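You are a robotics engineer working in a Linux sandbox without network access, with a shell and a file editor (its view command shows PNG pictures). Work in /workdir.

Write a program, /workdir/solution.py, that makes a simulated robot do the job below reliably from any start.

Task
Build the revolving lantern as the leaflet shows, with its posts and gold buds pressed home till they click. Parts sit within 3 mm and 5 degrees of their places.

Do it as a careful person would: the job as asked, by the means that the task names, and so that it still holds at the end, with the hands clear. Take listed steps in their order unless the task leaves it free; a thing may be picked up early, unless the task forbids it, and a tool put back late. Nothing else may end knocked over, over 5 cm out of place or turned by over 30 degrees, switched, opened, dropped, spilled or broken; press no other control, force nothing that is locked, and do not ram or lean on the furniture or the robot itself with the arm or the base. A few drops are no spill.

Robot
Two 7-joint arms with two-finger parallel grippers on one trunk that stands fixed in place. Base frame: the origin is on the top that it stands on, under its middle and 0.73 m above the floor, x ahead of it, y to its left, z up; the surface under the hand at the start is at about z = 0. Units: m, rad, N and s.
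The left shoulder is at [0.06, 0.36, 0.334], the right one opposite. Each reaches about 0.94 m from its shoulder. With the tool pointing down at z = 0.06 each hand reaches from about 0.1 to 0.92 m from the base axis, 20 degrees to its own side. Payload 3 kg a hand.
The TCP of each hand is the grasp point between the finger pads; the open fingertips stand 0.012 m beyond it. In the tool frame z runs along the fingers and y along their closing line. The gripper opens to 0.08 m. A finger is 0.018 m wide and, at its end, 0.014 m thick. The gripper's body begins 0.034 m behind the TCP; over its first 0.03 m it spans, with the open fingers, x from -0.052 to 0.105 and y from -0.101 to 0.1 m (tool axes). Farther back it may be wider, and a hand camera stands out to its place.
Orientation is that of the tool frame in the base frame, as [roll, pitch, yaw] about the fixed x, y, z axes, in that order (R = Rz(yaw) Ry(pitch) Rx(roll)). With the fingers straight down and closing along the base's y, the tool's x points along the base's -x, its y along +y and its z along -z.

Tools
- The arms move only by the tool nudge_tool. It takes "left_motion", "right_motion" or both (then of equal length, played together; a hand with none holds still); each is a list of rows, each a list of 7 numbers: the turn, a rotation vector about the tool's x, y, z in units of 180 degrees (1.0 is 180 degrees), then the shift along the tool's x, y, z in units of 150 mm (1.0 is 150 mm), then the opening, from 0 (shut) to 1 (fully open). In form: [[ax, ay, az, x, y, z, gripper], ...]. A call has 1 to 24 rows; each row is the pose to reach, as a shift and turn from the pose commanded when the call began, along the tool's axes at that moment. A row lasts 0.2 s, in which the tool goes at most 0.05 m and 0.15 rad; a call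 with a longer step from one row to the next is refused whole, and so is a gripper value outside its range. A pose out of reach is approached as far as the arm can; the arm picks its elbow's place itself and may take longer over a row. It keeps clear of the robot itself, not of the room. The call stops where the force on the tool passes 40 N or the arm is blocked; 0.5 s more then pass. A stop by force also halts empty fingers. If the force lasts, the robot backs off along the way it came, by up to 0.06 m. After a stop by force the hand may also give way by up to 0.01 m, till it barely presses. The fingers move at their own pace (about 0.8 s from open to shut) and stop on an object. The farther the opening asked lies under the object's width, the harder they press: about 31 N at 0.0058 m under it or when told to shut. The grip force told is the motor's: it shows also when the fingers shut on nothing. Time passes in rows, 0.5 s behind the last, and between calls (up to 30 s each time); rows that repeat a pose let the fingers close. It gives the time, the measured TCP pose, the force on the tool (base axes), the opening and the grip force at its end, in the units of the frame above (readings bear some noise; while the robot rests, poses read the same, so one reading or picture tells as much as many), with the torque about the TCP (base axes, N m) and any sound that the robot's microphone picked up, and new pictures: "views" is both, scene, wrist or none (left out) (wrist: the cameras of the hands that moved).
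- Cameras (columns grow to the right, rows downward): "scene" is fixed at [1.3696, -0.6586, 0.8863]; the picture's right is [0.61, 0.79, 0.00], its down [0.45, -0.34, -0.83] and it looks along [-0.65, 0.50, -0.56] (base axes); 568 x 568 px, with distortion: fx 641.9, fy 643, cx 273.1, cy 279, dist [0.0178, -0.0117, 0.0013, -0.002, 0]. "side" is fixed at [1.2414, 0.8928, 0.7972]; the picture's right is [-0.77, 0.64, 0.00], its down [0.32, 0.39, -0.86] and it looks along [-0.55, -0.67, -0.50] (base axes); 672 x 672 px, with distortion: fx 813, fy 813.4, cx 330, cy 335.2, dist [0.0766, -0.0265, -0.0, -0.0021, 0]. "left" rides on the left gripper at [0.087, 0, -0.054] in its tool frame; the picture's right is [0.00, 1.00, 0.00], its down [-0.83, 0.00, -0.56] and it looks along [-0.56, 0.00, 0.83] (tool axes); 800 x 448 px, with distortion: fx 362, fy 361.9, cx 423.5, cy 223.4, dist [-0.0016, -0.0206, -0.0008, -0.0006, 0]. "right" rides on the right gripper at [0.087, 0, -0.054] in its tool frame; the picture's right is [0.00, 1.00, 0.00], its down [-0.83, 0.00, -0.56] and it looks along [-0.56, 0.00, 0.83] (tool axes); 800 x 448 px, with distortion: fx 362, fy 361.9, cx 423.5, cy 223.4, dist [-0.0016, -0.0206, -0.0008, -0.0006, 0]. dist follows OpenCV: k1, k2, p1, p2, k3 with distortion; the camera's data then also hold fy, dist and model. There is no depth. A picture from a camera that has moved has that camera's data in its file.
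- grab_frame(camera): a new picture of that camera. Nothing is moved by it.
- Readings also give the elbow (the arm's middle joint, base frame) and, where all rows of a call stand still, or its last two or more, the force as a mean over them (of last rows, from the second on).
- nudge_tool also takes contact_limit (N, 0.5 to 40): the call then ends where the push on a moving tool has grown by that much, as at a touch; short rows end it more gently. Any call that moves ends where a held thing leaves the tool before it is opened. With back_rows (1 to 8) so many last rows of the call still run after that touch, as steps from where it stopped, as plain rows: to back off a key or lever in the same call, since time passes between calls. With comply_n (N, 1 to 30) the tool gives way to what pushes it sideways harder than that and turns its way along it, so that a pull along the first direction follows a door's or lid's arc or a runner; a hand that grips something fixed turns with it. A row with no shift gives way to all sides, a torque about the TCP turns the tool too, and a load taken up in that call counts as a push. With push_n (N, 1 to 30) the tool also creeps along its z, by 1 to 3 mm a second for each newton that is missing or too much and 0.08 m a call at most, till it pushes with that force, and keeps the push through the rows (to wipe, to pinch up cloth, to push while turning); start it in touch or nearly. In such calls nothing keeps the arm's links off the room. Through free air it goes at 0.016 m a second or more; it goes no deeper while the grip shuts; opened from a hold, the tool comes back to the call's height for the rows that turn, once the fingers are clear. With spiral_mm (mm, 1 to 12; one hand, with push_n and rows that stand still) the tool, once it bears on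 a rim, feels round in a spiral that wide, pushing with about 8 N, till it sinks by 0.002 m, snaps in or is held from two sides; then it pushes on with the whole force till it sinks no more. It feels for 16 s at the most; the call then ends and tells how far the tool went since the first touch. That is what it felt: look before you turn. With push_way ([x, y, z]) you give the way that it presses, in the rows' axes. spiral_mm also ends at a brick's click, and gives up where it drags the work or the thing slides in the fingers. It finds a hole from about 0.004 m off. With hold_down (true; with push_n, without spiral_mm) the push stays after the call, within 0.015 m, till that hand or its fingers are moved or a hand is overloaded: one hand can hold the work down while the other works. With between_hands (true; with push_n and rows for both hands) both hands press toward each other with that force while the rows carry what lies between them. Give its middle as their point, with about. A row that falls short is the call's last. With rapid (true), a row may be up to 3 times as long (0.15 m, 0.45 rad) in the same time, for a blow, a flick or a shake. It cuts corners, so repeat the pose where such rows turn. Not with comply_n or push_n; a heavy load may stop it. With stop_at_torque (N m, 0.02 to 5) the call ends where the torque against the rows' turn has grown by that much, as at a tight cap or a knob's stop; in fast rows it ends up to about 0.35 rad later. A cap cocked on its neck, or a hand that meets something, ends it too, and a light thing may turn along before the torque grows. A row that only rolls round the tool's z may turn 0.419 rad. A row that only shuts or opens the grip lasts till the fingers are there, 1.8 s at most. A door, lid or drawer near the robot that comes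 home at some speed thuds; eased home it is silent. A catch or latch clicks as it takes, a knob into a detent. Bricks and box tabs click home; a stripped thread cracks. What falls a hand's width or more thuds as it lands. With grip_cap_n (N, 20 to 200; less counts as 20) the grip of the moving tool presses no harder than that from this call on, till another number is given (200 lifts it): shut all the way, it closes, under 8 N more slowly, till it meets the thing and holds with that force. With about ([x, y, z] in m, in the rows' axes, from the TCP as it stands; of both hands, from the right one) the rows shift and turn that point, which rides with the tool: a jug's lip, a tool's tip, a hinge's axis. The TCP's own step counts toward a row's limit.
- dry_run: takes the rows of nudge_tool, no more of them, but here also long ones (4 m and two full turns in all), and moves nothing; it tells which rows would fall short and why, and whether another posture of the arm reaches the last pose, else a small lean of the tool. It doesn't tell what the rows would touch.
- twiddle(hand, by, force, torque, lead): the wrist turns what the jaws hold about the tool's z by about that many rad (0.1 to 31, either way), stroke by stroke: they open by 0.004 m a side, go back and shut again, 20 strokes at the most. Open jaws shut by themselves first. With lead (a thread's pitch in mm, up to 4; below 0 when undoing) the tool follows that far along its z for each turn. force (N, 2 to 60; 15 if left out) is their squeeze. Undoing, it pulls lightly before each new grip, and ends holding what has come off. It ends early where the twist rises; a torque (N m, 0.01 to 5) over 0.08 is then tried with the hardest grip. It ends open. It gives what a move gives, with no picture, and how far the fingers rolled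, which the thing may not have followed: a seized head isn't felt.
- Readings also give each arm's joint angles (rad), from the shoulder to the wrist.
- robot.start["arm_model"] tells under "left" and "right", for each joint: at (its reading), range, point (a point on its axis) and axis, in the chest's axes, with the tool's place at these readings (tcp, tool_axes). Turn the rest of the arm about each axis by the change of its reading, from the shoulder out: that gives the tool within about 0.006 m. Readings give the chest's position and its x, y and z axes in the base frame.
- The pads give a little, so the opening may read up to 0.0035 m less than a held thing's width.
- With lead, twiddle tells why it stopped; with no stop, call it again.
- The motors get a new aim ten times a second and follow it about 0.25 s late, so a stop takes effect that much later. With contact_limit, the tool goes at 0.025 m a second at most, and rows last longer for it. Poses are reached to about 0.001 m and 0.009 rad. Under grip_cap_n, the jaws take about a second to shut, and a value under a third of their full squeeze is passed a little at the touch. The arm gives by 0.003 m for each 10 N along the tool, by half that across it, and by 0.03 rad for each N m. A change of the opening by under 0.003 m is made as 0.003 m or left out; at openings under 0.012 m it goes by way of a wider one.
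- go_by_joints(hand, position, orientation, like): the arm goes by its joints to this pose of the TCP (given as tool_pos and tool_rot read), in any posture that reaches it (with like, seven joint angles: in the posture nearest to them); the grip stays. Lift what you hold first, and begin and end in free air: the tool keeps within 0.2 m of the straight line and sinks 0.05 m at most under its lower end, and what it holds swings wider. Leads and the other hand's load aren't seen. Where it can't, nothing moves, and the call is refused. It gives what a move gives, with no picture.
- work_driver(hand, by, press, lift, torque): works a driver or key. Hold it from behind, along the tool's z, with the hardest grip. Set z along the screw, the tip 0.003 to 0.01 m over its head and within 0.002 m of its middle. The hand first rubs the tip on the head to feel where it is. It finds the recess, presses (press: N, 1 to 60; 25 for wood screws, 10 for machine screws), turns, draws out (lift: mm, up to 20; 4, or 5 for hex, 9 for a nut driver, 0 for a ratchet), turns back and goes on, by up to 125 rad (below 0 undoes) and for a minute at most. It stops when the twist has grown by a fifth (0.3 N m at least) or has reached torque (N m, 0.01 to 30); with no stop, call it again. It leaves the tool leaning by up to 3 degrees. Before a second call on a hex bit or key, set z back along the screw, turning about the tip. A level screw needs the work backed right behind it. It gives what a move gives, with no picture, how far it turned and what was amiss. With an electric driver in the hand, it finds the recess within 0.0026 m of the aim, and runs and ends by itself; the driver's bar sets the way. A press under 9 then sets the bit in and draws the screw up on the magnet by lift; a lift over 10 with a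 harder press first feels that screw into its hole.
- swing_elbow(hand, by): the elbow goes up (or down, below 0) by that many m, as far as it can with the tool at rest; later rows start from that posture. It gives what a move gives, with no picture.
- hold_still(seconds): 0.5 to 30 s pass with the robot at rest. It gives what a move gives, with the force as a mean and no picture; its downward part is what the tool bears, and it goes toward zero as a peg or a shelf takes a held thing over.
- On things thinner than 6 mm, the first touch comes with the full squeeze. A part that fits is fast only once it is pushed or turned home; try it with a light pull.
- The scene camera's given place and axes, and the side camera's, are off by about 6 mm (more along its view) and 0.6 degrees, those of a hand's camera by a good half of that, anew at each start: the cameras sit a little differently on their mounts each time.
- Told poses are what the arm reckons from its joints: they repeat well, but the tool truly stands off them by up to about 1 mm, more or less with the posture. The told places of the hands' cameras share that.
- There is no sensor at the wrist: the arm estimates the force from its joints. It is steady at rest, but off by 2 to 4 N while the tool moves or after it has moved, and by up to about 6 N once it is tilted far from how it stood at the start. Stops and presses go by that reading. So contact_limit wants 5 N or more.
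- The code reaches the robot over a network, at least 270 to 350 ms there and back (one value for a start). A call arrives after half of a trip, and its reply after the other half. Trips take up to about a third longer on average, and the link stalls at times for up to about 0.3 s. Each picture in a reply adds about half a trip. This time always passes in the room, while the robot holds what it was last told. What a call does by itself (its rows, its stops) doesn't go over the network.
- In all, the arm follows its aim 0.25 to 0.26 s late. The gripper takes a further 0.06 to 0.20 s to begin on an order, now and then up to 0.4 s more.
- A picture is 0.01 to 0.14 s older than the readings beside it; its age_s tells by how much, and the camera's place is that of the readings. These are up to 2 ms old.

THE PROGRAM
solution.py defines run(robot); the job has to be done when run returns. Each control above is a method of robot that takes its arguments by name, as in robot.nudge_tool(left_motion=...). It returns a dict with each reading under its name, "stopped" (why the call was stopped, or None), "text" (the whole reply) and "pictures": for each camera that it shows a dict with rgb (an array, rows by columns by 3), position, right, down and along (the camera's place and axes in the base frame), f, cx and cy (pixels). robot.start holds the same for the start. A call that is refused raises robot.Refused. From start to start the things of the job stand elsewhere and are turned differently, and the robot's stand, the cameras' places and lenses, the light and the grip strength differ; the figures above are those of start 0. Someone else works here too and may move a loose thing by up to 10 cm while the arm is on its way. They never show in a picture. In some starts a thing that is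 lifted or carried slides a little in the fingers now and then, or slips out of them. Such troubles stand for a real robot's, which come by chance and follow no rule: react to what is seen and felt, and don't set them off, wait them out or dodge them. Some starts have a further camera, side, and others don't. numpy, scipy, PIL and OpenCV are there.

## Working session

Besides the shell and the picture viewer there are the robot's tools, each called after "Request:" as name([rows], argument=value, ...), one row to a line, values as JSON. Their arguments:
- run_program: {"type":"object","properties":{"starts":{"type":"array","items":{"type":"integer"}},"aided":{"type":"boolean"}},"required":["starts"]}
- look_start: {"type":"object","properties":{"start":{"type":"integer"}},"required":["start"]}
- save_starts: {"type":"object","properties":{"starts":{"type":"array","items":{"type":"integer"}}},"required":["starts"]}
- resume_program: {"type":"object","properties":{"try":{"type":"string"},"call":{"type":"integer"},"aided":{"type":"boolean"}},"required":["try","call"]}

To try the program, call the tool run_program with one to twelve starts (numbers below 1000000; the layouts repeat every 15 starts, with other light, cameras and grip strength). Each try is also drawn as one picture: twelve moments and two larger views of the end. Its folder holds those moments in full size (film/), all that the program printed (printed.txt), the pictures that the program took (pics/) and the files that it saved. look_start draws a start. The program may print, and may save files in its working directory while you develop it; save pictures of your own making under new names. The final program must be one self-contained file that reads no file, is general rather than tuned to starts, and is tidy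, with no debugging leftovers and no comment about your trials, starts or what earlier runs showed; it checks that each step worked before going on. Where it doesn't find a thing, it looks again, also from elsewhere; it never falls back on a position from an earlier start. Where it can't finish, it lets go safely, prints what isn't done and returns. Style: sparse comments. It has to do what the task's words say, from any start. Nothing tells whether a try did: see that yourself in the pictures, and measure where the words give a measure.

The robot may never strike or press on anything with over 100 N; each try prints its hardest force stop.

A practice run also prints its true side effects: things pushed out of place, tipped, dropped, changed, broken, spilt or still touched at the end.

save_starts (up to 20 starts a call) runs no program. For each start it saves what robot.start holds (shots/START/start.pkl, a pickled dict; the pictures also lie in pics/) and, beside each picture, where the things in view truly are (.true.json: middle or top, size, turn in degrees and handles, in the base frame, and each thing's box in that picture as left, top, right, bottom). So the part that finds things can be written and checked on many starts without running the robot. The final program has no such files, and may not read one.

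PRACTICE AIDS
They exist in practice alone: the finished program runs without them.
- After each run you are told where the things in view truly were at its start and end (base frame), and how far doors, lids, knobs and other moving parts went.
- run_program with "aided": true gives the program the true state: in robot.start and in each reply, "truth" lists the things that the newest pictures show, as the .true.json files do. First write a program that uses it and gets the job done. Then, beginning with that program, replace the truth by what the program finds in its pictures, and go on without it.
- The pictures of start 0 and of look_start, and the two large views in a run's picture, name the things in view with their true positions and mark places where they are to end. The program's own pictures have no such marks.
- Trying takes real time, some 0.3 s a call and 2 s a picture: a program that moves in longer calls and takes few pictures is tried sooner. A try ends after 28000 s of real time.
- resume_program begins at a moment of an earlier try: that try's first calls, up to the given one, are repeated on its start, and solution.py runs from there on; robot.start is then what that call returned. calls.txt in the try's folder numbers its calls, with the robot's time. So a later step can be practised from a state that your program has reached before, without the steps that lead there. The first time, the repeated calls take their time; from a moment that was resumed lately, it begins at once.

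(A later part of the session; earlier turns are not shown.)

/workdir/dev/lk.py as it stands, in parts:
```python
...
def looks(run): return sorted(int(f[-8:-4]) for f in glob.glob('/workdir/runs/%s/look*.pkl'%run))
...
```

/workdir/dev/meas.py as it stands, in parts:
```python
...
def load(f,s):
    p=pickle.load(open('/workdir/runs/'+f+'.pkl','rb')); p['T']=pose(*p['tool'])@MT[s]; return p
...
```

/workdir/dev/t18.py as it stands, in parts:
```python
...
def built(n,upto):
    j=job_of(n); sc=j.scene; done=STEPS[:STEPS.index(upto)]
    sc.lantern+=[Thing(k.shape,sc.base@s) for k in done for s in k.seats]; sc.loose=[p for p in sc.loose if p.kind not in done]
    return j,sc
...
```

Request:
run_program(starts=[1005,1006,1007,1008,1009,1010,1011,1013,1014,1015,1018,1019], aided=true)

```text
start 1005: the program ran to its end; ended at 1026 s after 480 calls; force stops 0; side effects: none; picture: runs/017_start1005/film.png
truly, at the start (base frame, m): pivot lamp middle [0.437, -0.207, 0.068], turned 63.0 degrees; fish drum middle [0.659, 0.014, 0.061], turned 60.0 degrees; yellow screen middle [0.41, -0.417, 0.086], turned -180.0 degrees; yellow screen middle [0.41, -0.307, 0.086], turned -180.0 degrees; pink screen middle [0.41, -0.362, 0.086], turned -180.0 degrees; pink screen middle [0.41, -0.252, 0.086], turned -180.0 degrees; lantern top frame middle [0.517, 0.361, 0.029], turned -104.0 degrees; lantern post middle [0.55, -0.42, 0.102], turned 90.0 degrees; lantern post middle [0.55, -0.365, 0.102], turned 90.0 degrees; lantern post middle [0.55, -0.31, 0.102], turned 90.0 degrees; lantern post middle [0.55, -0.255, 0.102], turned 90.0 degrees; gold bud middle [0.472, 0.082, 0.023], turned -91.0 degrees; gold bud middle [0.51, 0.152, 0.023],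 turned -105.0 degrees; gold bud middle [0.425, 0.111, 0.023], turned 107.0 degrees; gold bud middle [0.651, 0.223, 0.011], turned -154.0 degrees; lantern base middle [0.475, -0.045, 0.03], turned 90.0 degrees
truly, at the end (base frame, m): pivot lamp middle [0.475, -0.045, 0.096], turned 68.0 degrees; fish drum middle [0.475, -0.045, 0.123], turned 135.0 degrees; yellow screen middle [0.407, -0.045, 0.11], turned -90.0 degrees; yellow screen middle [0.543, -0.044, 0.11], turned -90.0 degrees; pink screen middle [0.474, 0.022, 0.11], turned -180.0 degrees; pink screen middle [0.475, -0.114, 0.11], turned -180.0 degrees; lantern top frame middle [0.475, -0.044, 0.199], turned -90.0 degrees; lantern post middle [0.543, 0.023, 0.114], turned 91.0 degrees; lantern post middle [0.407, 0.022, 0.114], turned 90.0 degrees; lantern post middle [0.407, -0.114, 0.114], turned 90.0 degrees; lantern post middle [0.543, -0.113, 0.114], turned 90.0 degrees; gold bud middle [0.407, 0.022, 0.206], turned 121.0 degrees; gold bud middle [0.543, -0.113, 0.206], turned 107.0 degrees; gold bud middle [0.543, 0.023, 0.206], turned 60.0 degrees; gold bud middle [0.407, -0.114, 0.206], turned -120.0 degrees; lime middle [0.42, -0.73, 0.111], turned 100.0 degrees
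The lantern is built.

start 1006: the program ran to its end; ended at 1072 s after 512 calls; force stops 0; side effects: none; picture: runs/017_start1006/film.png
truly, at the start (base frame, m): pivot lamp middle [0.613, -0.076, 0.068], turned -132.0 degrees; fish drum middle [0.454, 0.211, 0.065], turned -170.0 degrees; yellow screen middle [0.41, -0.317, 0.086], turned -180.0 degrees; yellow screen middle [0.41, -0.207, 0.086], turned -180.0 degrees; pink screen middle [0.41, -0.262, 0.086], turned -180.0 degrees; pink screen middle [0.41, -0.152, 0.086], turned -180.0 degrees; lantern top frame middle [0.42, 0.385, 0.029], turned 90.0 degrees; lantern post middle [0.55, -0.32, 0.102], turned 90.0 degrees; lantern post middle [0.55, -0.265, 0.102], turned 90.0 degrees; lantern post middle [0.55, -0.21, 0.102], turned 90.0 degrees; lantern post middle [0.55, -0.155, 0.102], turned 90.0 degrees; gold bud middle [0.528, 0.452, 0.023], turned -40.0 degrees; gold bud middle [0.593, 0.109, 0.023], turned 167.0 degrees; gold bud middle [0.334, 0.272, 0.023], turned 153.0 degrees; gold bud middle [0.574, 0.301, 0.023], turned 29.0 degrees; lantern base middle [0.475, 0.055, 0.03], turned 90.0 degrees
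truly, at the end (base frame, m): pivot lamp middle [0.476, 0.054, 0.096], turned -156.0 degrees; fish drum middle [0.476, 0.054, 0.123], turned 174.0 degrees; yellow screen middle [0.543, 0.054, 0.11], turned -91.0 degrees; yellow screen middle [0.408, 0.055, 0.11], turned 90.0 degrees; pink screen middle [0.475, 0.122, 0.11], turned 180.0 degrees; pink screen middle [0.474, -0.013, 0.11], turned 180.0 degrees; lantern top frame middle [0.475, 0.055, 0.199], turned 89.0 degrees; lantern post middle [0.408, 0.123, 0.114], turned 180.0 degrees; lantern post middle [0.543, -0.014, 0.114], turned 90.0 degrees; lantern post middle [0.544, 0.122, 0.114], turned 90.0 degrees; lantern post middle [0.407, -0.013, 0.114], turned 90.0 degrees; gold bud middle [0.544, 0.122, 0.206], turned 59.0 degrees; gold bud middle [0.543, -0.014, 0.206], turned -107.0 degrees; gold bud middle [0.361, 0.274, 0.023], turned 135.0 degrees; gold bud middle [0.408, 0.123, 0.206], turned -58.0 degrees; lime middle [0.42, -0.63, 0.111], turned 100.0 degrees
Trying again: go_by_joints was refused: it found no way there; nothing moved.
On putting it down: go_by_joints was refused: it found no way there; nothing moved.
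On putting it down: the bud had to be let go.
Trying again: the bud is not where it was.
Trying again: the left arm has no clear way.
Trying again: the left arm has no clear way.
Trying again: the left arm has no clear way.
Trying again: the left arm has no clear way.
Trying again: the left arm has no clear way.
Trying again: the left arm has no clear way.
Trying again: the left arm has no clear way.
Stopped: the bud could not be placed. Not placed: 1 x bud

start 1007: the program ran to its end; ended at 1055 s after 491 calls; force stops 0; side effects: none; picture: runs/017_start1007/film.png
truly, at the start (base frame, m): pivot lamp middle [0.374, -0.166, 0.068], turned 173.0 degrees; fish drum middle [0.631, 0.085, 0.065], turned 14.0 degrees; yellow screen middle [0.41, -0.417, 0.086], turned -180.0 degrees; yellow screen middle [0.41, -0.307, 0.086], turned -180.0 degrees; pink screen middle [0.41, -0.362, 0.086], turned -180.0 degrees; pink screen middle [0.41, -0.252, 0.086], turned -180.0 degrees; lantern top frame middle [0.43, 0.249, 0.029], turned -172.0 degrees; lantern post middle [0.55, -0.42, 0.102], turned 90.0 degrees; lantern post middle [0.55, -0.365, 0.102], turned 90.0 degrees; lantern post middle [0.55, -0.31, 0.102], turned 90.0 degrees; lantern post middle [0.55, -0.255, 0.102], turned 90.0 degrees; gold bud middle [0.631, -0.113, 0.023], turned 162.0 degrees; gold bud middle [0.349, -0.034, 0.023], turned -179.0 degrees; gold bud middle [0.55, 0.088, 0.023], turned -16.0 degrees; gold bud middle [0.459, 0.08, 0.023], turned 5.0 degrees; lantern base middle [0.475, -0.045, 0.03], turned 90.0 degrees
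truly, at the end (base frame, m): fish drum middle [0.475, -0.046, 0.123], turned 44.0 degrees; yellow screen middle [0.543, -0.045, 0.11], turned 90.0 degrees; yellow screen middle [0.407, -0.045, 0.11], turned 90.0 degrees; pink screen middle [0.474, 0.023, 0.11], turned 180.0 degrees; pink screen middle [0.475, -0.113, 0.11], turned 180.0 degrees; lantern top frame middle [0.475, -0.046, 0.199], turned 180.0 degrees; lantern post middle [0.406, -0.114, 0.114], turned 90.0 degrees; lantern post middle [0.542, -0.114, 0.114], turned 90.0 degrees; lantern post middle [0.542, 0.022, 0.114], turned 91.0 degrees; lantern post middle [0.406, 0.022, 0.114], turned 90.0 degrees; gold bud middle [0.542, -0.114, 0.206], turned -16.0 degrees; gold bud middle [0.406, -0.114, 0.206], turned -120.0 degrees; gold bud middle [0.542, 0.022, 0.206], turned 60.0 degrees; gold bud middle [0.406, 0.022, 0.206], turned 106.0 degrees; lime middle [0.42, -0.73, 0.111], turned 100.0 degrees; kumquat middle [0.34, -0.73, 0.105], turned 87.0 degrees
Trying again: the bud is no longer in the fingers.
Trying again: the yellow screen is no longer in the fingers.
The lantern is built.

start 1008: the program ran to its end; ended at 1120 s after 519 calls; force stops 0; side effects: none; picture: runs/017_start1008/film.png
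truly, at the start (base frame, m): pivot lamp middle [0.402, -0.47, 0.018], turned -2.0 degrees; fish drum middle [0.416, 0.218, 0.065], turned 85.0 degrees; yellow screen middle [0.41, -0.317, 0.086], turned -180.0 degrees; yellow screen middle [0.41, -0.207, 0.086], turned -180.0 degrees; pink screen middle [0.41, -0.262, 0.086], turned -180.0 degrees; pink screen middle [0.41, -0.152, 0.086], turned -180.0 degrees; lantern top frame middle [0.42, 0.385, 0.029], turned 90.0 degrees; lantern post middle [0.55, -0.32, 0.102], turned 90.0 degrees; lantern post middle [0.55, -0.265, 0.102], turned 90.0 degrees; lantern post middle [0.55, -0.21, 0.102], turned 90.0 degrees; lantern post middle [0.55, -0.155, 0.102], turned 90.0 degrees; gold bud middle [0.597, 0.105, 0.023], turned 169.0 degrees; gold bud middle [0.603, 0.339, 0.023], turned -110.0 degrees; gold bud middle [0.592, 0.264, 0.023], turned -50.0 degrees; gold bud middle [0.549, 0.223, 0.023], turned -64.0 degrees; lantern base middle [0.475, 0.055, 0.03], turned 90.0 degrees
truly, at the end (base frame, m): pivot lamp middle [0.474, 0.054, 0.096], turned -66.0 degrees; fish drum middle [0.474, 0.054, 0.123], turned 86.0 degrees; yellow screen middle [0.543, 0.054, 0.11], turned -90.0 degrees; yellow screen middle [0.407, 0.055, 0.11], turned 90.0 degrees; pink screen middle [0.475, 0.123, 0.11], turned -180.0 degrees; pink screen middle [0.475, -0.014, 0.11], turned -180.0 degrees; lantern top frame middle [0.475, 0.054, 0.199], turned 90.0 degrees; lantern post middle [0.407, 0.122, 0.114], turned -90.0 degrees; lantern post middle [0.407, -0.014, 0.114], turned 90.0 degrees; lantern post middle [0.543, -0.013, 0.114], turned 90.0 degrees; lantern post middle [0.543, 0.122, 0.114], turned 90.0 degrees; gold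 bud middle [0.407, -0.014, 0.206], turned -179.0 degrees; gold bud middle [0.543, 0.123, 0.206], turned 58.0 degrees; gold bud middle [0.407, 0.122, 0.206], turned 89.0 degrees; gold bud middle [0.543, -0.013, 0.206], turned -106.0 degrees; lime middle [0.42, -0.63, 0.111], turned 100.0 degrees
Trying again: the bud is not where it was.
Trying again: there is no room round the bud.
The lantern is built.

start 1009: the program ran to its end; ended at 1229 s after 591 calls; force stops 0; side effects: none; picture: runs/017_start1009/film.png
truly, at the start (base frame, m): pivot lamp middle [0.505, -0.575, 0.012], turned 179.0 degrees; fish drum middle [0.583, 0.112, 0.065], turned -71.0 degrees; yellow screen middle [0.41, -0.417, 0.086], turned -180.0 degrees; yellow screen middle [0.41, -0.307, 0.086], turned -180.0 degrees; pink screen middle [0.41, -0.362, 0.086], turned -180.0 degrees; pink screen middle [0.41, -0.252, 0.086], turned -180.0 degrees; lantern top frame middle [0.42, 0.285, 0.029], turned 90.0 degrees; lantern post middle [0.55, -0.42, 0.102], turned 90.0 degrees; lantern post middle [0.55, -0.365, 0.102], turned 90.0 degrees; lantern post middle [0.55, -0.31, 0.102], turned 90.0 degrees; lantern post middle [0.55, -0.255, 0.102], turned 90.0 degrees; gold bud middle [0.65, -0.083, 0.011], turned 41.0 degrees; gold bud middle [0.478, 0.068, 0.023], turned -161.0 degrees; gold bud middle [0.586, 0.225, 0.023], turned -4.0 degrees; gold bud middle [0.42, 0.143, 0.023], turned -55.0 degrees; lantern base middle [0.475, -0.045, 0.03], turned 90.0 degrees
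truly, at the end (base frame, m): pivot lamp middle [0.475, -0.044, 0.096], turned -23.0 degrees; fish drum middle [0.476, -0.045, 0.123], turned -72.0 degrees; yellow screen middle [0.544, -0.045, 0.11], turned -91.0 degrees; yellow screen middle [0.408, -0.044, 0.11], turned 89.0 degrees; pink screen middle [0.476, 0.024, 0.11], turned 179.0 degrees; pink screen middle [0.474, -0.112, 0.11], turned 180.0 degrees; lantern top frame middle [0.476, -0.045, 0.199], turned -1.0 degrees; lantern post middle [0.406, -0.111, 0.114], turned 89.0 degrees; lantern post middle [0.542, -0.112, 0.114], turned -1.0 degrees; lantern post middle [0.544, 0.024, 0.114], turned -1.0 degrees; lantern post middle [0.408, 0.025, 0.114], turned 0.0 degrees; gold bud middle [0.406, -0.111, 0.206], turned -89.0 degrees; gold bud middle [0.544, 0.024, 0.206], turned 90.0 degrees; gold bud middle [0.408, 0.025, 0.206], turned 88.0 degrees; gold bud middle [0.542, -0.112, 0.206], turned 67.0 degrees; lime middle [0.42, -0.73, 0.111], turned 100.0 degrees
Trying again: the bud is no longer in the fingers.
Trying again: the top frame is not where it was.
Trying again: there is no room round the bud.
The lantern is built.

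start 1010: the program ran to its end; ended at 1043 s after 504 calls; force stops 0; side effects: none; picture: runs/017_start1010/film.png
truly, at the start (base frame, m): pivot lamp middle [0.552, -0.108, 0.068], turned -10.0 degrees; fish drum middle [0.564, 0.216, 0.065], turned 165.0 degrees; yellow screen middle [0.41, -0.317, 0.086], turned -180.0 degrees; yellow screen middle [0.41, -0.207, 0.086], turned -180.0 degrees; pink screen middle [0.41, -0.262, 0.086], turned -180.0 degrees; pink screen middle [0.41, -0.152, 0.086], turned -180.0 degrees; lantern top frame middle [0.42, 0.385, 0.029], turned 90.0 degrees; lantern post middle [0.55, -0.32, 0.102], turned 90.0 degrees; lantern post middle [0.55, -0.265, 0.102], turned 90.0 degrees; lantern post middle [0.55, -0.21, 0.102], turned 90.0 degrees; lantern post middle [0.55, -0.155, 0.102], turned 90.0 degrees; gold bud middle [0.67, 0.32, 0.011], turned 40.0 degrees; gold bud middle [0.654, 0.196, 0.011], turned -7.0 degrees; gold bud middle [0.355, 0.097, 0.023], turned -94.0 degrees; gold bud middle [0.588, 0.466, 0.023], turned -66.0 degrees; lantern base middle [0.475, 0.055, 0.03], turned 90.0 degrees
truly, at the end (base frame, m): pivot lamp middle [0.475, 0.056, 0.096], turned 7.0 degrees; fish drum middle [0.475, 0.056, 0.123], turned 164.0 degrees; yellow screen middle [0.543, 0.054, 0.11], turned -91.0 degrees; yellow screen middle [0.407, 0.057, 0.11], turned 89.0 degrees; pink screen middle [0.477, 0.124, 0.11], turned 179.0 degrees; pink screen middle [0.474, -0.012, 0.11], turned 179.0 degrees; lantern top frame middle [0.475, 0.056, 0.199], turned -1.0 degrees; lantern post middle [0.544, 0.123, 0.114], turned 90.0 degrees; lantern post middle [0.408, 0.125, 0.114], turned 179.0 degrees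; lantern post middle [0.406, -0.011, 0.114], turned 89.0 degrees; lantern post middle [0.542, -0.013, 0.114], turned 89.0 degrees; gold bud middle [0.406, -0.011, 0.206], turned 92.0 degrees; gold bud middle [0.544, 0.123, 0.206], turned -90.0 degrees; gold bud middle [0.408, 0.125, 0.206], turned 88.0 degrees; gold bud middle [0.542, -0.013, 0.206], turned -108.0 degrees; lime middle [0.42, -0.63, 0.111], turned 100.0 degrees
Trying again: the bud is no longer in the fingers.
Trying again: the top frame is not where it was.
Trying again: the bud is no longer in the fingers.
The lantern is built.

start 1011: the program ran to its end; ended at 1070 s after 511 calls; force stops 0; side effects: none; picture: runs/017_start1011/film.png
truly, at the start (base frame, m): pivot lamp middle [0.569, 0.247, 0.068], turned -76.0 degrees; fish drum middle [0.418, 0.312, 0.065], turned -88.0 degrees; yellow screen middle [0.41, -0.267, 0.086], turned -180.0 degrees; yellow screen middle [0.41, -0.157, 0.086], turned -180.0 degrees; pink screen middle [0.41, -0.212, 0.086], turned -180.0 degrees; pink screen middle [0.41, -0.102, 0.086], turned -180.0 degrees; lantern top frame middle [0.425, 0.466, 0.029], turned -98.0 degrees; lantern post middle [0.55, -0.27, 0.102], turned 90.0 degrees; lantern post middle [0.55, -0.215, 0.102], turned 90.0 degrees; lantern post middle [0.55, -0.16, 0.102], turned 90.0 degrees; lantern post middle [0.55, -0.105, 0.102], turned 90.0 degrees; gold bud middle [0.335, 0.198, 0.024], turned 0.0 degrees; gold bud middle [0.594, 0.291, 0.023], turned -139.0 degrees; gold bud middle [0.515, 0.305, 0.023], turned 159.0 degrees; gold bud middle [0.518, 0.238, 0.023], turned 129.0 degrees; lantern base middle [0.475, 0.105, 0.03], turned 90.0 degrees
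truly, at the end (base frame, m): pivot lamp middle [0.475, 0.103, 0.096], turned -68.0 degrees; fish drum middle [0.475, 0.103, 0.123], turned -104.0 degrees; yellow screen middle [0.543, 0.103, 0.11], turned -91.0 degrees; yellow screen middle [0.407, 0.105, 0.11], turned 89.0 degrees; pink screen middle [0.476, 0.172, 0.11], turned 179.0 degrees; pink screen middle [0.474, 0.036, 0.11], turned 179.0 degrees; lantern top frame middle [0.474, 0.103, 0.199], turned -91.0 degrees; lantern post middle [0.408, 0.172, 0.114], turned 179.0 degrees; lantern post middle [0.542, 0.035, 0.114], turned 90.0 degrees; lantern post middle [0.544, 0.171, 0.114], turned 89.0 degrees; lantern post middle [0.406, 0.036, 0.114], turned 89.0 degrees; gold bud middle [0.544, 0.171, 0.206], turned 58.0 degrees; gold bud middle [0.593, 0.291, 0.023], turned -140.0 degrees; gold bud middle [0.408, 0.172, 0.206], turned 88.0 degrees; gold bud middle [0.542, 0.035, 0.206], turned -106.0 degrees; lime middle [0.42, -0.58, 0.111], turned 100.0 degrees
Trying again: the fingers met something at the bud.
Trying again: the fingers met something at the bud.
Trying again: the fingers met something at the bud.
Trying again: the fingers met something at the bud.
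Trying again: the fingers met something at the bud.
Trying again: the fingers met something at the bud.
Trying again: the fingers met something at the bud.
Trying again: the fingers met something at the bud.
Stopped: the bud could not be placed. Not placed: 1 x bud

start 1013: the program ran to its end; ended at 740 s after 358 calls; force stops 1, the hardest at 50 N; side effects: none; picture: runs/017_start1013/film.png
truly, at the start (base frame, m): pivot lamp middle [0.617, -0.206, 0.068], turned 68.0 degrees; fish drum middle [0.653, 0.204, 0.062], turned 163.0 degrees; yellow screen middle [0.41, -0.417, 0.086], turned -180.0 degrees; yellow screen middle [0.41, -0.307, 0.086], turned -180.0 degrees; pink screen middle [0.41, -0.362, 0.086], turned -180.0 degrees; pink screen middle [0.41, -0.252, 0.086], turned -180.0 degrees; lantern top frame middle [0.436, 0.321, 0.029], turned -97.0 degrees; lantern post middle [0.55, -0.42, 0.102], turned 90.0 degrees; lantern post middle [0.55, -0.365, 0.102], turned 90.0 degrees; lantern post middle [0.55, -0.31, 0.102], turned 90.0 degrees; lantern post middle [0.55, -0.255, 0.102], turned 90.0 degrees; gold bud middle [0.499, 0.118, 0.023], turned -120.0 degrees; gold bud middle [0.658, 0.009, 0.01], turned 5.0 degrees; gold bud middle [0.446, 0.129, 0.023], turned 85.0 degrees; gold bud middle [0.342, 0.141, 0.023], turned -23.0 degrees; lantern base middle [0.475, -0.045, 0.03], turned 90.0 degrees
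truly, at the end (base frame, m): pivot lamp middle [0.617, -0.206, 0.068], turned 68.0 degrees; fish drum middle [0.653, 0.204, 0.062], turned 163.0 degrees; yellow screen middle [0.41, -0.417, 0.086], turned -180.0 degrees; yellow screen middle [0.41, -0.307, 0.086], turned -180.0 degrees; pink screen middle [0.41, -0.362, 0.086], turned -180.0 degrees; pink screen middle [0.41, -0.252, 0.086], turned -180.0 degrees; lantern top frame middle [0.436, 0.321, 0.029], turned -97.0 degrees; lantern post middle [0.542, 0.024, 0.114], turned -180.0 degrees; lantern post middle [0.543, -0.112, 0.114], turned 90.0 degrees; lantern post middle [0.406, 0.023, 0.114], turned 0.0 degrees; lantern post middle [0.563, -0.165, 0.028], turned -90.0 degrees; gold bud middle [0.6, 0.335, 0.023], turned 44.0 degrees; gold bud middle [0.361, 0.194, 0.022], turned -5.0 degrees; gold bud middle [0.406, 0.141, 0.022], turned -51.0 degrees; gold bud middle [0.52, 0.154, 0.023], turned 134.0 degrees; lime middle [0.42, -0.73, 0.111], turned 100.0 degrees
Trying again: the bud is no longer in the fingers.
Trying again: the right arm was stopped: stopped in row 2 (right hand): the force on the tool passed its limit at 50 N (the readings are from after the stop); the commanded pose is now the measured one.
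Trying again: the post is not where it was.
Trying again: no post is within reach.
Trying again: no post is within reach.
Trying again: no post is within reach.
Trying again: no post is within reach.
Trying again: no post is within reach.
Trying again: no post is within reach.
Trying again: no post is within reach.
Trying again: no post is within reach.
Stopped: the post could not be placed. Not placed: 1 x post, 1 x lamp, 1 x drum, 2 x yellow screen, 2 x pink screen, 1 x top frame, 4 x bud

start 1014: the program ran to its end; ended at 1224 s after 570 calls; force stops 0; side effects: none; picture: runs/017_start1014/film.png
truly, at the start (base frame, m): pivot lamp middle [0.602, -0.182, 0.068], turned 73.0 degrees; fish drum middle [0.439, 0.277, 0.065], turned 84.0 degrees; yellow screen middle [0.41, -0.267, 0.086], turned -180.0 degrees; yellow screen middle [0.41, -0.157, 0.086], turned -180.0 degrees; pink screen middle [0.41, -0.212, 0.086], turned -180.0 degrees; pink screen middle [0.41, -0.102, 0.086], turned -180.0 degrees; lantern top frame middle [0.42, 0.435, 0.029], turned 90.0 degrees; lantern post middle [0.55, -0.27, 0.102], turned 90.0 degrees; lantern post middle [0.55, -0.215, 0.102], turned 90.0 degrees; lantern post middle [0.55, -0.16, 0.102], turned 90.0 degrees; lantern post middle [0.55, -0.105, 0.102], turned 90.0 degrees; gold bud middle [0.651, -0.068, 0.011], turned 104.0 degrees; gold bud middle [0.59, 0.103, 0.023], turned 140.0 degrees; gold bud middle [0.63, 0.467, 0.023], turned 1.0 degrees; gold bud middle [0.62, 0.316, 0.023], turned -109.0 degrees; lantern base middle [0.475, 0.105, 0.03], turned 90.0 degrees
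truly, at the end (base frame, m): pivot lamp middle [0.475, 0.105, 0.096], turned 112.0 degrees; fish drum middle [0.476, 0.105, 0.123], turned 84.0 degrees; yellow screen middle [0.543, 0.105, 0.11], turned -90.0 degrees; yellow screen middle [0.407, 0.106, 0.11], turned -90.0 degrees; pink screen middle [0.476, 0.173, 0.11], turned -180.0 degrees; pink screen middle [0.475, 0.037, 0.11], turned 180.0 degrees; lantern top frame middle [0.475, 0.105, 0.199], turned 90.0 degrees; lantern post middle [0.407, 0.173, 0.114], turned 180.0 degrees; lantern post middle [0.407, 0.037, 0.114], turned 90.0 degrees; lantern post middle [0.543, 0.037, 0.114], turned 90.0 degrees; lantern post middle [0.543, 0.173, 0.114], turned 90.0 degrees; gold bud middle [0.407, 0.173, 0.206], turned 121.0 degrees; gold bud middle [0.543, 0.037, 0.206], turned -74.0 degrees; gold bud middle [0.543, 0.173, 0.206], turned 59.0 degrees; gold bud middle [0.622, 0.316, 0.023], turned -111.0 degrees; lime middle [0.42, -0.58, 0.111], turned 100.0 degrees
Trying again: the left arm has no clear way.
Trying again: the left arm has no clear way.
Trying again: the left arm has no clear way.
Trying again: the left arm has no clear way.
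Trying again: the left arm has no clear way.
Trying again: the left arm has no clear way.
Trying again: the left arm has no clear way.
Trying again: the left arm has no clear way.
Trying again: the left arm has no clear way.
Stopped: the bud could not be placed. Not placed: 1 x bud

start 1015: the program ran to its end; ended at 1031 s after 470 calls; force stops 0; side effects: none; picture: runs/017_start1015/film.png
truly, at the start (base frame, m): pivot lamp middle [0.588, -0.109, 0.068], turned 178.0 degrees; fish drum middle [0.4, 0.225, 0.065], turned 90.0 degrees; yellow screen middle [0.41, -0.317, 0.086], turned -180.0 degrees; yellow screen middle [0.41, -0.207, 0.086], turned -180.0 degrees; pink screen middle [0.41, -0.262, 0.086], turned -180.0 degrees; pink screen middle [0.41, -0.152, 0.086], turned -180.0 degrees; lantern top frame middle [0.462, 0.469, 0.029], turned 126.0 degrees; lantern post middle [0.55, -0.32, 0.102], turned 90.0 degrees; lantern post middle [0.55, -0.265, 0.102], turned 90.0 degrees; lantern post middle [0.55, -0.21, 0.102], turned 90.0 degrees; lantern post middle [0.55, -0.155, 0.102], turned 90.0 degrees; gold bud middle [0.466, 0.31, 0.023], turned -150.0 degrees; gold bud middle [0.5, 0.194, 0.023], turned -113.0 degrees; gold bud middle [0.673, 0.135, 0.01], turned -134.0 degrees; gold bud middle [0.504, 0.262, 0.023], turned -1.0 degrees; lantern base middle [0.475, 0.055, 0.03], turned 90.0 degrees
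truly, at the end (base frame, m): pivot lamp middle [0.475, 0.055, 0.096], turned -158.0 degrees; fish drum middle [0.475, 0.055, 0.123], turned 29.0 degrees; yellow screen middle [0.543, 0.055, 0.11], turned -90.0 degrees; yellow screen middle [0.407, 0.056, 0.11], turned 90.0 degrees; pink screen middle [0.475, 0.123, 0.11], turned -180.0 degrees; pink screen middle [0.475, -0.013, 0.11], turned -180.0 degrees; lantern top frame middle [0.476, 0.055, 0.199], turned 90.0 degrees; lantern post middle [0.543, 0.123, 0.114], turned 90.0 degrees; lantern post middle [0.407, -0.013, 0.114], turned 90.0 degrees; lantern post middle [0.543, -0.013, 0.114], turned 90.0 degrees; lantern post middle [0.407, 0.123, 0.114], turned 180.0 degrees; gold bud middle [0.543, 0.123, 0.206], turned 91.0 degrees; gold bud middle [0.543, -0.013, 0.206], turned -106.0 degrees; gold bud middle [0.407, -0.013, 0.206], turned 112.0 degrees; gold bud middle [0.407, 0.123, 0.206], turned 120.0 degrees; lime middle [0.42, -0.63, 0.111], turned 100.0 degrees
truly, parts that move: herb spinner crank turns from 0 (shut) to 360 (open) degrees: -0 at the start, -0 to -0 on the way, -0 at the end
Trying again: there is no room round the bud.
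Trying again: the drum is not where it was.
The lantern is built.

start 1018: the program ran to its end; ended at 142 s after 54 calls; force stops 0; side effects: none; picture: runs/017_start1018/film.png
truly, at the start (base frame, m): pivot lamp middle [0.6, -0.12, 0.068], turned -48.0 degrees; fish drum middle [0.434, 0.216, 0.065], turned 88.0 degrees; yellow screen middle [0.41, -0.317, 0.086], turned -180.0 degrees; yellow screen middle [0.41, -0.207, 0.086], turned -180.0 degrees; pink screen middle [0.41, -0.262, 0.086], turned -180.0 degrees; pink screen middle [0.41, -0.152, 0.086], turned -180.0 degrees; lantern top frame middle [0.601, 0.397, 0.029], turned -176.0 degrees; lantern post middle [0.55, -0.32, 0.102], turned 90.0 degrees; lantern post middle [0.55, -0.265, 0.102], turned 90.0 degrees; lantern post middle [0.55, -0.21, 0.102], turned 90.0 degrees; lantern post middle [0.55, -0.155, 0.102], turned 90.0 degrees; gold bud middle [0.447, 0.353, 0.023], turned -39.0 degrees; gold bud middle [0.614, -0.049, 0.023], turned -2.0 degrees; gold bud middle [0.622, 0.21, 0.023], turned 21.0 degrees; gold bud middle [0.295, 0.304, 0.011], turned -82.0 degrees; lantern base middle [0.475, 0.055, 0.03], turned 90.0 degrees
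truly, at the end (base frame, m): pivot lamp middle [0.6, -0.12, 0.068], turned -48.0 degrees; fish drum middle [0.434, 0.216, 0.065], turned 88.0 degrees; yellow screen middle [0.41, -0.317, 0.086], turned -180.0 degrees; yellow screen middle [0.41, -0.207, 0.086], turned -180.0 degrees; pink screen middle [0.41, -0.262, 0.086], turned -180.0 degrees; pink screen middle [0.41, -0.152, 0.086], turned -180.0 degrees; lantern top frame middle [0.601, 0.397, 0.029], turned -176.0 degrees; lantern post middle [0.55, -0.32, 0.102], turned 90.0 degrees; lantern post middle [0.55, -0.265, 0.102], turned 90.0 degrees; lantern post middle [0.55, -0.21, 0.102], turned 90.0 degrees; lantern post middle [0.55, -0.155, 0.102], turned 90.0 degrees; gold bud middle [0.447, 0.353, 0.023], turned -39.0 degrees; gold bud middle [0.614, -0.049, 0.023], turned -2.0 degrees; gold bud middle [0.622, 0.21, 0.023], turned 21.0 degrees; gold bud middle [0.295, 0.304, 0.011], turned -82.0 degrees; lime middle [0.42, -0.63, 0.111], turned 100.0 degrees
Trying again: the left arm has no clear way.
Trying again: the left arm has no clear way.
Trying again: the left arm has no clear way.
Trying again: the left arm has no clear way.
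Trying again: the left arm has no clear way.
Trying again: the left arm has no clear way.
Trying again: the left arm has no clear way.
Trying again: the left arm has no clear way.
Stopped: the bud could not be placed. Not placed: 4 x post, 1 x lamp, 1 x drum, 2 x yellow screen, 2 x pink screen, 1 x top frame, 4 x bud

start 1019: the program ran to its end; ended at 1045 s after 482 calls; force stops 0; side effects: none; picture: runs/017_start1019/film.png
truly, at the start (base frame, m): pivot lamp middle [0.611, -0.361, 0.068], turned 33.0 degrees; fish drum middle [0.433, 0.109, 0.065], turned -9.0 degrees; yellow screen middle [0.41, -0.417, 0.086], turned -180.0 degrees; yellow screen middle [0.41, -0.307, 0.086], turned -180.0 degrees; pink screen middle [0.41, -0.362, 0.086], turned -180.0 degrees; pink screen middle [0.41, -0.252, 0.086], turned -180.0 degrees; lantern top frame middle [0.465, 0.311, 0.029], turned -95.0 degrees; lantern post middle [0.55, -0.42, 0.102], turned 90.0 degrees; lantern post middle [0.55, -0.365, 0.102], turned 90.0 degrees; lantern post middle [0.55, -0.31, 0.102], turned 90.0 degrees; lantern post middle [0.55, -0.255, 0.102], turned 90.0 degrees; gold bud middle [0.651, 0.18, 0.011], turned -92.0 degrees; gold bud middle [0.659, 0.03, 0.015], turned -13.0 degrees; gold bud middle [0.59, 0.278, 0.023], turned -155.0 degrees; gold bud middle [0.625, 0.108, 0.023], turned 129.0 degrees; lantern base middle [0.475, -0.045, 0.03], turned 90.0 degrees
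truly, at the end (base frame, m): pivot lamp middle [0.475, -0.045, 0.096], turned 67.0 degrees; fish drum middle [0.475, -0.046, 0.123], turned -24.0 degrees; yellow screen middle [0.543, -0.045, 0.11], turned -90.0 degrees; yellow screen middle [0.407, -0.045, 0.11], turned 90.0 degrees; pink screen middle [0.475, 0.023, 0.11], turned 179.0 degrees; pink screen middle [0.475, -0.113, 0.11], turned 180.0 degrees; lantern top frame middle [0.475, -0.045, 0.199], turned -90.0 degrees; lantern post middle [0.407, -0.113, 0.114], turned 90.0 degrees; lantern post middle [0.543, -0.113, 0.114], turned 90.0 degrees; lantern post middle [0.543, 0.023, 0.114], turned 90.0 degrees; lantern post middle [0.407, 0.023, 0.114], turned 89.0 degrees; gold bud middle [0.543, 0.023, 0.206], turned 91.0 degrees; gold bud middle [0.407, 0.023, 0.206], turned 31.0 degrees; gold bud middle [0.543, -0.113, 0.206], turned 106.0 degrees; gold bud middle [0.407, -0.113, 0.206], turned -121.0 degrees; lime middle [0.42, -0.73, 0.111], turned 100.0 degrees
The lantern is built.
```

```bash
cd /workdir
for s in 1006 1011 1014 1018; do echo == $s; grep -n -B6 -A3 '  !\|REFUSED' runs/017_start$s/log.txt | cut -c1-190 | head -34; done
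```

```text
== 1006
4-  49  113.5  32.2   track_part -> share 0.65 moved [-0.3 -0.4 -0.1] 2.3deg ERR [-0.7 -0.3  0.1] tilt 90.0/90.0
5-  51  117.1  32.3   track_part -> share 0.62 moved [-0.4  0.4 -0.8] 0.7deg ERR [-1.1  0.1  0.1] tilt 90.0/90.0
6-  53  121.2  32.3       nudge_tool left lim 8 pos [595.8 107.8  27.6] F [0.2 0.7 0.8] open 0.0394  []
7-  56  125.9  32.4   track_load -> share 0.15 moved [-0.5  0.   1.2] 0.1deg ERR [-1.   0.  -0.4] tilt 90.4/90.0 foot [113.8  39.6  41.7]
8-  61  139.4  32.5       nudge_tool left lim 6 pos [596.4 397.7  27.6] F [-0.8  0.7 -0.4] open 0.0308 stopped in row 16 (left hand): the force on the tool changed []
9-  63  143.1  36.9 shift bud left cost 10.8 pick([331.9 273.   33.2] y-180 l15) place([358.1 256.   33.2] y-154 l15)
10:  64  148.5  37.0   ! route the left arm has no clear way
11-  70  159.2  37.2   track_part -> share 0.64 moved [ 0.6  1.6 -0.1] 3.4deg ERR [-0.7  0.6  0.1] tilt 90.0/90.0
12-  72  162.8  37.3   track_part -> share 0.66 moved [-0.3 -0.6 -1.1] 4.5deg ERR [-1.1  0.1  0.1] tilt 90.0/90.0
13-  74  166.9  37.3       nudge_tool left lim 8 pos [332.3 274.   33. ] F [-0.6  0.2 -0.3] open 0.0386  []
14-  77  171.6  37.4   track_load -> share 0.66 moved [-2.1 -0.4  3.3] 0.4deg ERR [-0.7 -0.1 -0.3] tilt 89.7/90.0 foot [-135.   230.4   42.7]
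15:  78  175.0  37.6    REFUSED go_by_joints was refused: it found no way there; nothing moved
16:  78  175.0  37.6   ! shift go_by_joints was refused: it found no way there; nothing moved
17-  78  175.0  37.6 free_hands 
18:  79  176.5  37.8    REFUSED go_by_joints was refused: it found no way there; nothing moved
19-  80  181.8  37.8       nudge_tool left lim 6 pos [332.5 273.7 133.2] F [-0.2  0.   0.4] open 0.0304  []
20-  81  186.8  37.8       nudge_tool left lim 6 pos [333.2 272.4  33.9] F [ 0.2 -0.7 -2.6] open 0.0304  []
21-  82  187.9  37.8       nudge_tool left lim 6 pos [333.2 272.4  34. ] F [ 0.  -0.8 -2.4] open 0.0304  []
--
177- 354  752.0  81.4       nudge_tool left lim 7 pos [475.5  54.2 205.5] F [-0.6  0.3  0.2] open 0.0211 stopped in row 19 (left hand): the force on the tool changed []
178- 357  756.2  82.8   track_lantern -> share 0.48 moved [ 0.1 -0.4  0.1] 0.1deg ERR [ 0.4 -1.1  9.8] tilt 0.1/0.0 yaw -0.53
179- 357  756.2  82.9   check_seated -> share 0.40 moved [ 0.5  0.4 -0.4] 0.5deg off [ 0.5  0.4 -0.4] ERR [ 0.1 -0.7 -0.6] tilt 0.1/0.0
180- 357  756.2  82.9   insert -> share 0.40 moved [ 0.5  0.4 -0.4] 0.5deg
181- 357  756.2  84.0 insert bud left cost 6.1 pick([571.5 302.1  26.6] y118 l0) place([407.4 126.  204.4] y104 l90)
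182- 363  774.9  84.3   track_part -> share 0.61 moved [ 0.3 -0.1 -0.1] 1.4deg ERR [-1.4 -0.4  0.1] tilt 90.0/90.0
183: 365  778.4  84.4   ! track_part the bud is not where it was
184: 365  778.4  84.4   ! insert the bud is not where it was
185- 365  778.4  84.4 free_hands 
186- 365  778.4  84.4 search ['bud']
187- 379  805.1  87.6   search -> [0]
--
242- 486 1025.5 116.1   track_part -> share 0.69 moved [ 2.  1. -0.] 3.9deg ERR [-0.2  0.6  0.1] tilt 90.0/90.0
243- 488 1029.0 116.2   track_part -> share 0.74 moved [ 0.  -0.1 -0.4] 1.8deg ERR [-0.2  0.5  0.1] tilt 90.0/90.0
244- 490 1033.1 116.2       nudge_tool left lim 8 pos [334.6 272.7  29.6] F [-1.8  1.1 -0.8] open 0.0382  []
== 1011
221- 437  935.4 100.7       nudge_tool left lim 36 pos [542.1  28.2 203.5] F [-1.6  0.4 20.2] open 0.0204  ['heard: snap']
222- 440  939.7 100.7   insert -> share 0.26 moved [0.7 4.1 1.5] 0.3deg
223- 440  939.7 101.1 insert bud left cost 6.2 pick([593.1 291.6  26.6] y130 l0) place([405.   33.3 203.7] y-106 l90)
224- 446  956.2 101.6   track_part -> share 0.49 moved [-0.2  0.5 -0. ] 2.2deg ERR [-0.1 -0.   0.1] tilt 90.0/90.0
225- 448  959.8 101.7   track_part -> share 0.52 moved [-0.9  0.1 -1. ] 4.1deg ERR [-1.   0.   0.1] tilt 90.0/90.0
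226- 450  962.7 101.7       nudge_tool left lim 8 pos [591.8 291.9  57.1] F [-0.9  0.5 -2.2] open 0.0345 stopped in row 3 (left hand): the arm was blocked; the comma []
227: 451  964.2 101.7   ! insert the fingers met something at the bud
228- 451  964.2 101.7 free_hands 
229- 451  964.2 102.1 insert bud left cost 8.9 pick([592.  292.2  26.6] y131 l0) place([405.   33.3 203.7] y-106 l90)
230- 454  969.0 102.2   track_part -> share 0.51 moved [ 0.7 -0.1 -0.2] 2.4deg ERR [-0.3 -0.   0.1] tilt 90.0/90.0
231- 456  972.5 102.4   track_part -> share 0.51 moved [-0.5 -0.1 -0.9] 3.4deg ERR [-0.8 -0.1  0.1] tilt 90.0/90.0
232- 458  975.8 102.4       nudge_tool left lim 8 pos [595.9 291.6  55.8] F [-0.3  0.9  0.5] open 0.0345 stopped in row 4 (left hand): the arm was blocked (forearm o []
233: 459  977.2 102.4   ! insert the fingers met something at the bud
234- 459  977.2 102.4 free_hands 
235- 459  977.2 102.8 insert bud left cost 10.9 pick([592.2 292.1  26.6] y131 l0) place([405.   33.3 203.7] y-106 l90)
236- 462  982.0 102.9   track_part -> share 0.51 moved [ 0.6  0.3 -0.1] 2.4deg ERR [-0.1  0.2  0.1] tilt 90.0/90.0
237- 464  985.5 103.0   track_part -> share 0.49 moved [-0.9 -0.  -1.4] 2.8deg ERR [-1.1  0.2  0.1] tilt 90.0/90.0
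238- 466  988.9 103.0       nudge_tool left lim 8 pos [599.8 291.7  53.9] F [ 0.2  2.4 -2.4] open 0.0345 stopped in row 5 (left hand): the arm was blocked (forearm o []
239: 467  990.3 103.0   ! insert the fingers met something at the bud
240- 467  990.3 103.0 free_hands 
241- 467  990.3 103.4 insert bud left cost 12.9 pick([592.  292.4  26.6] y130 l0) place([405.   33.3 203.7] y-106 l90)
242- 470  995.1 103.5   track_part -> share 0.54 moved [ 1.  -0.4 -0.2] 2.3deg ERR [-0.  -0.2  0.1] tilt 90.0/90.0
243- 472  998.6 103.6   track_part -> share 0.53 moved [-0.6 -0.  -0.7] 5.0deg ERR [-0.6 -0.2  0.1] tilt 90.0/90.0
244- 474 1002.0 103.6       nudge_tool left lim 8 pos [604.1 290.5  53.1] F [ 0.1  1.4 -0.6] open 0.0345 stopped in row 5 (left hand): the arm was blocked (forearm o []
245: 475 1003.4 103.6   ! insert the fingers met something at the bud
246- 475 1003.4 103.6 free_hands 
247- 475 1003.4 104.1 insert bud left cost 14.9 pick([592.4 291.9  26.6] y131 l0) place([405.   33.3 203.7] y-106 l90)
248- 478 1008.2 104.2   track_part -> share 0.54 moved [ 0.5  0.2 -0.1] 2.4deg ERR [-0.  -0.   0.1] tilt 90.0/90.0
249- 480 1011.8 104.3   track_part -> share 0.54 moved [-0.7  0.  -0.9] 4.2deg ERR [-0.7 -0.   0.1] tilt 90.0/90.0
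250- 482 1015.3 104.3       nudge_tool left lim 8 pos [608.8 293.   48.3] F [-0.4 -0.4 -0.9] open 0.0345 stopped in row 6 (left hand): the arm was blocked (forearm o []
251: 483 1017.0 104.3   ! insert the fingers met something at the bud
252- 483 1017.0 104.3 free_hands 
253- 483 1017.0 104.7 insert bud left cost 16.9 pick([592.3 292.1  26.6] y130 l0) place([405.   33.3 203.7] y-106 l90)
254- 486 1021.8 104.8   track_part -> share 0.55 moved [ 0.6  0.2 -0.1] 1.2deg ERR [-0.1  0.2  0.1] tilt 90.0/90.0
== 1014
1-   0    0.0   0.6 survey 
2-  19   34.4   1.3 park left
3-  46   83.1  27.4   survey -> [('top frame', [420, 435, 29], 0), ('drum', [439, 277, 64], 0), ('post', [550, -104, 103], 0), ('post', [549, -270, 103], 0), ('post', [550, -160, 102], 0), (
4-  46   83.1  32.0 shift bud left cost 6.4 pick([658.2 -69.6  16.9] y-180 l15) place([580.1 393.5  28.9] y-77 l15)
5:  47  114.4  32.0   ! route the left arm has no clear way
6-  51  123.8  32.2   track_part -> share 0.65 moved [ 0.1 -0.4  0.1] 6.6deg ERR [-0.9 -0.3  0.1] tilt 90.0/90.0
7:  51  123.8  32.2   ! route the left arm has no clear way
8:  51  123.8  32.2   ! shift the left arm has no clear way
9-  51  123.8  32.2 free_hands 
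10-  51  123.8  36.3 shift bud left cost 6.3 pick([658.9 -70.2  17.6] y-10 l15) place([571.3 385.1  29.6] y-178 l15)
11-  56  139.2  36.5   track_part -> share 0.81 moved [ 0.6  0.4 -0. ] 4.0deg ERR [-0.3  0.1  0.1] tilt 90.0/90.0
--
227- 442  972.8 106.6 insert bud left cost 8.5 pick([621.  315.3  29.1] y165 l0) place([406.5  32.  204.2] y90 l90)
228- 448  986.2 106.8   track_part -> share 0.56 moved [ 0.6  0.2 -0.1] 3.5deg ERR [ 0.2 -0.1  0.1] tilt 90.0/90.0
229- 450  989.8 106.9   track_part -> share 0.56 moved [-0.1 -0.2 -0.3] 2.0deg ERR [ 0.1 -0.3  0.1] tilt 90.0/90.0
230- 452  994.0 107.0       nudge_tool left lim 8 pos [621.5 315.1  29.2] F [-1.1  1.7  1.1] open 0.0342  []
231- 455  999.1 107.0   track_load -> share 0.39 moved [-1.9  0.9  5.2] 0.3deg ERR [-1.  -0.2  0.1] tilt 89.7/90.0 foot [157.5 206.3  42.5]
232- 455  999.1 107.0 park right
233: 456 1003.1 107.4   ! route the left arm has no clear way
234: 456 1003.1 107.4   ! insert the left arm has no clear way
235- 456 1003.1 107.4 free_hands 
236- 459 1010.1 107.4       nudge_tool left lim 6 pos [621.6 315.4  29.3] F [-0.1  2.2  0.6] open 0.0202 stopped in row 15 (left hand): the force on the tool changed []
237- 461 1013.4 107.8 insert bud left cost 10.3 pick([621.5 315.3  29.1] y160 l0) place([406.5  32.  204.2] y90 l90)
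238- 464 1018.2 107.9   track_part -> share 0.55 moved [ 0.9  0.1 -0.1] 0.7deg ERR [ 0.  -0.1  0.1] tilt 90.0/90.0
239- 466 1021.8 108.0   track_part -> share 0.53 moved [-0.1 -0.   0. ] 2.9deg ERR [-0.1 -0.1  0.1] tilt 90.0/90.0
240- 468 1026.1 108.0       nudge_tool left lim 8 pos [622.9 315.8  29.2] F [0.  1.2 0.9] open 0.0342  []
241- 471 1030.9 108.1   track_load -> share 0.40 moved [-1.8  0.8  5.3] 0.3deg ERR [-0.6 -0.3  0. ] tilt 89.8/90.0 foot [157.9 206.2  42.4]
242: 472 1034.9 108.5   ! route the left arm has no clear way
243: 472 1034.9 108.5   ! insert the left arm has no clear way
244- 472 1034.9 108.5 free_hands 
245- 475 1042.1 108.6       nudge_tool left lim 6 pos [622.8 315.2  29.3] F [-0.6  1.   1.7] open 0.0202 stopped in row 16 (left hand): the force on the tool changed []
246- 477 1045.3 108.9 insert bud left cost 12.3 pick([622.5 315.2  29.1] y159 l0) place([406.5  32.  204.2] y90 l90)
247- 480 1050.1 109.0   track_part -> share 0.58 moved [ 0.5  0.2 -0.1] 2.7deg ERR [-0.4 -0.1  0.1] tilt 90.0/90.0
248- 482 1053.7 109.1   track_part -> share 0.58 moved [-0.1 -0.1 -0.3] 2.4deg ERR [-0.6 -0.1  0.1] tilt 90.0/90.0
== 1018
1-   0    0.0   0.5 survey 
2-  44   72.6  24.4   survey -> [('top frame', [601, 398, 29], 0), ('drum', [434, 216, 64], 0), ('post', [550, -156, 103], 0), ('post', [549, -320, 103], 0), ('post', [550, -265, 103], 0), (
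3-  44   72.6  29.1 shift bud left cost 5.1 pick([296.9 306.9  15.1] y-180 l0) place([362.3 399.3  27.1] y-166 l0)
4:  45  101.0  29.1   ! route the left arm has no clear way
5:  45  101.0  29.1   ! route the left arm has no clear way
6:  45  101.0  29.2   ! route the left arm has no clear way
7:  45  101.0  29.2   ! route the left arm has no clear way
8:  45  101.0  29.5   ! route the left arm has no clear way
9:  45  101.0  29.5   ! shift the left arm has no clear way
10-  45  101.0  29.5 free_hands 
11-  45  101.0  33.0 shift bud left cost 5.2 pick([296.9 306.9  15.1] y0 l0) place([362.3 399.3  27.1] y14 l0)
12:  46  105.9  33.0   ! route the left arm has no clear way
13:  46  105.9  33.1   ! route the left arm has no clear way
14:  46  105.9  33.1   ! route the left arm has no clear way
15:  46  105.9  33.1   ! route the left arm has no clear way
16:  46  105.9  33.1   ! route the left arm has no clear way
17:  46  105.9  33.1   ! shift the left arm has no clear way
18-  46  105.9  33.1 free_hands 
19-  46  105.9  36.2 shift bud left cost 6.3 pick([296.9 306.9  15.1] y-180 l0) place([364.3 397.2  27.1] y149 l0)
20:  47  110.1  36.2   ! route the left arm has no clear way
21:  47  110.1  36.2   ! route the left arm has no clear way
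22:  47  110.1  36.2   ! route the left arm has no clear way
23:  47  110.1  36.3   ! route the left arm has no clear way
24:  47  110.1  36.5   ! route the left arm has no clear way
25:  47  110.1  36.5   ! shift the left arm has no clear way
26-  47  110.1  36.5 free_hands 
27-  47  110.1  39.4 shift bud left cost 6.3 pick([296.9 306.9  15.1] y0 l0) place([364.3 397.2  27.1] y-31 l0)
28:  48  114.4  39.5   ! route the left arm has no clear way
29:  48  114.4  39.5   ! route the left arm has no clear way
30:  48  114.4  39.5   ! route the left arm has no clear way
31:  48  114.4  39.5   ! route the left arm has no clear way
32:  48  114.4  39.5   ! route the left arm has no clear way
33:  48  114.4  39.5   ! shift the left arm has no clear way
34-  48  114.4  39.5 free_hands 
```

```bash
cd /workdir && ls runs/017_start1011 | grep -v look; sed -n '455,459p' runs/017_start1011/calls.txt | cut -c1-400; cd dev; python3 - <<'EOF'
from lk import *
for run,ns in (('017_start1011',(430,440,446,448,456,464)),):
    L=looks(run)
    for n in L:
        if 415<n<470:
            d=pickle.load(open('/workdir/runs/%s/look%04d.pkl'%(run,n),'rb')); print(n,d['joints']['left'],d['joints']['right'])
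EOF
```

```text
calls.txt
film
film.png
log.txt
pics
printed.txt
solution.py
455 971.5 s nudge_tool
456 972.5 s nudge_tool
457 974.2 s nudge_tool
458 975.8 s nudge_tool
459 977.2 s nudge_tool
420 [-0.07  0.24 -0.11  2.4   0.05  0.5   0.55] [ 0.15  0.04  0.32  2.15  0.4   1.   -1.82]
422 [-0.01  0.4  -0.07  2.24  0.06  0.5   0.64] [ 0.15  0.04  0.32  2.15  0.4   1.   -1.82]
427 [-0.    0.4  -0.08  2.24  0.06  0.5   0.65] [ 0.15  0.04  0.32  2.15  0.4   1.   -1.82]
433 [ 0.94  1.01 -0.04  1.13 -0.96  2.28 -0.79] [-0.23 -0.04 -0.08  2.2   0.25  1.25 -2.49]
435 [ 0.94  1.03 -0.04  1.11 -0.95  2.27 -0.78] [-0.23 -0.04 -0.08  2.2   0.25  1.25 -2.49]
446 [ 1.18  1.11 -1.29  1.99  1.23  1.15  1.6 ] [-0.23 -0.04 -0.08  2.2   0.25  1.25 -2.49]
448 [ 1.36  1.1  -1.27  2.16  1.3   1.07  1.61] [-0.23 -0.04 -0.08  2.2   0.25  1.25 -2.49]
454 [ 1.18  1.1  -1.28  2.    1.22  1.14  1.61] [-0.23 -0.04 -0.08  2.2   0.25  1.25 -2.49]
456 [ 1.36  1.08 -1.26  2.16  1.29  1.06  1.62] [-0.23 -0.04 -0.08  2.2   0.25  1.25 -2.49]
462 [ 1.18  1.09 -1.28  2.    1.22  1.12  1.62] [-0.23 -0.04 -0.08  2.2   0.25  1.25 -2.49]
464 [ 1.35  1.07 -1.25  2.15  1.3   1.04  1.61] [-0.23 -0.04 -0.08  2.2   0.25  1.25 -2.49]
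```

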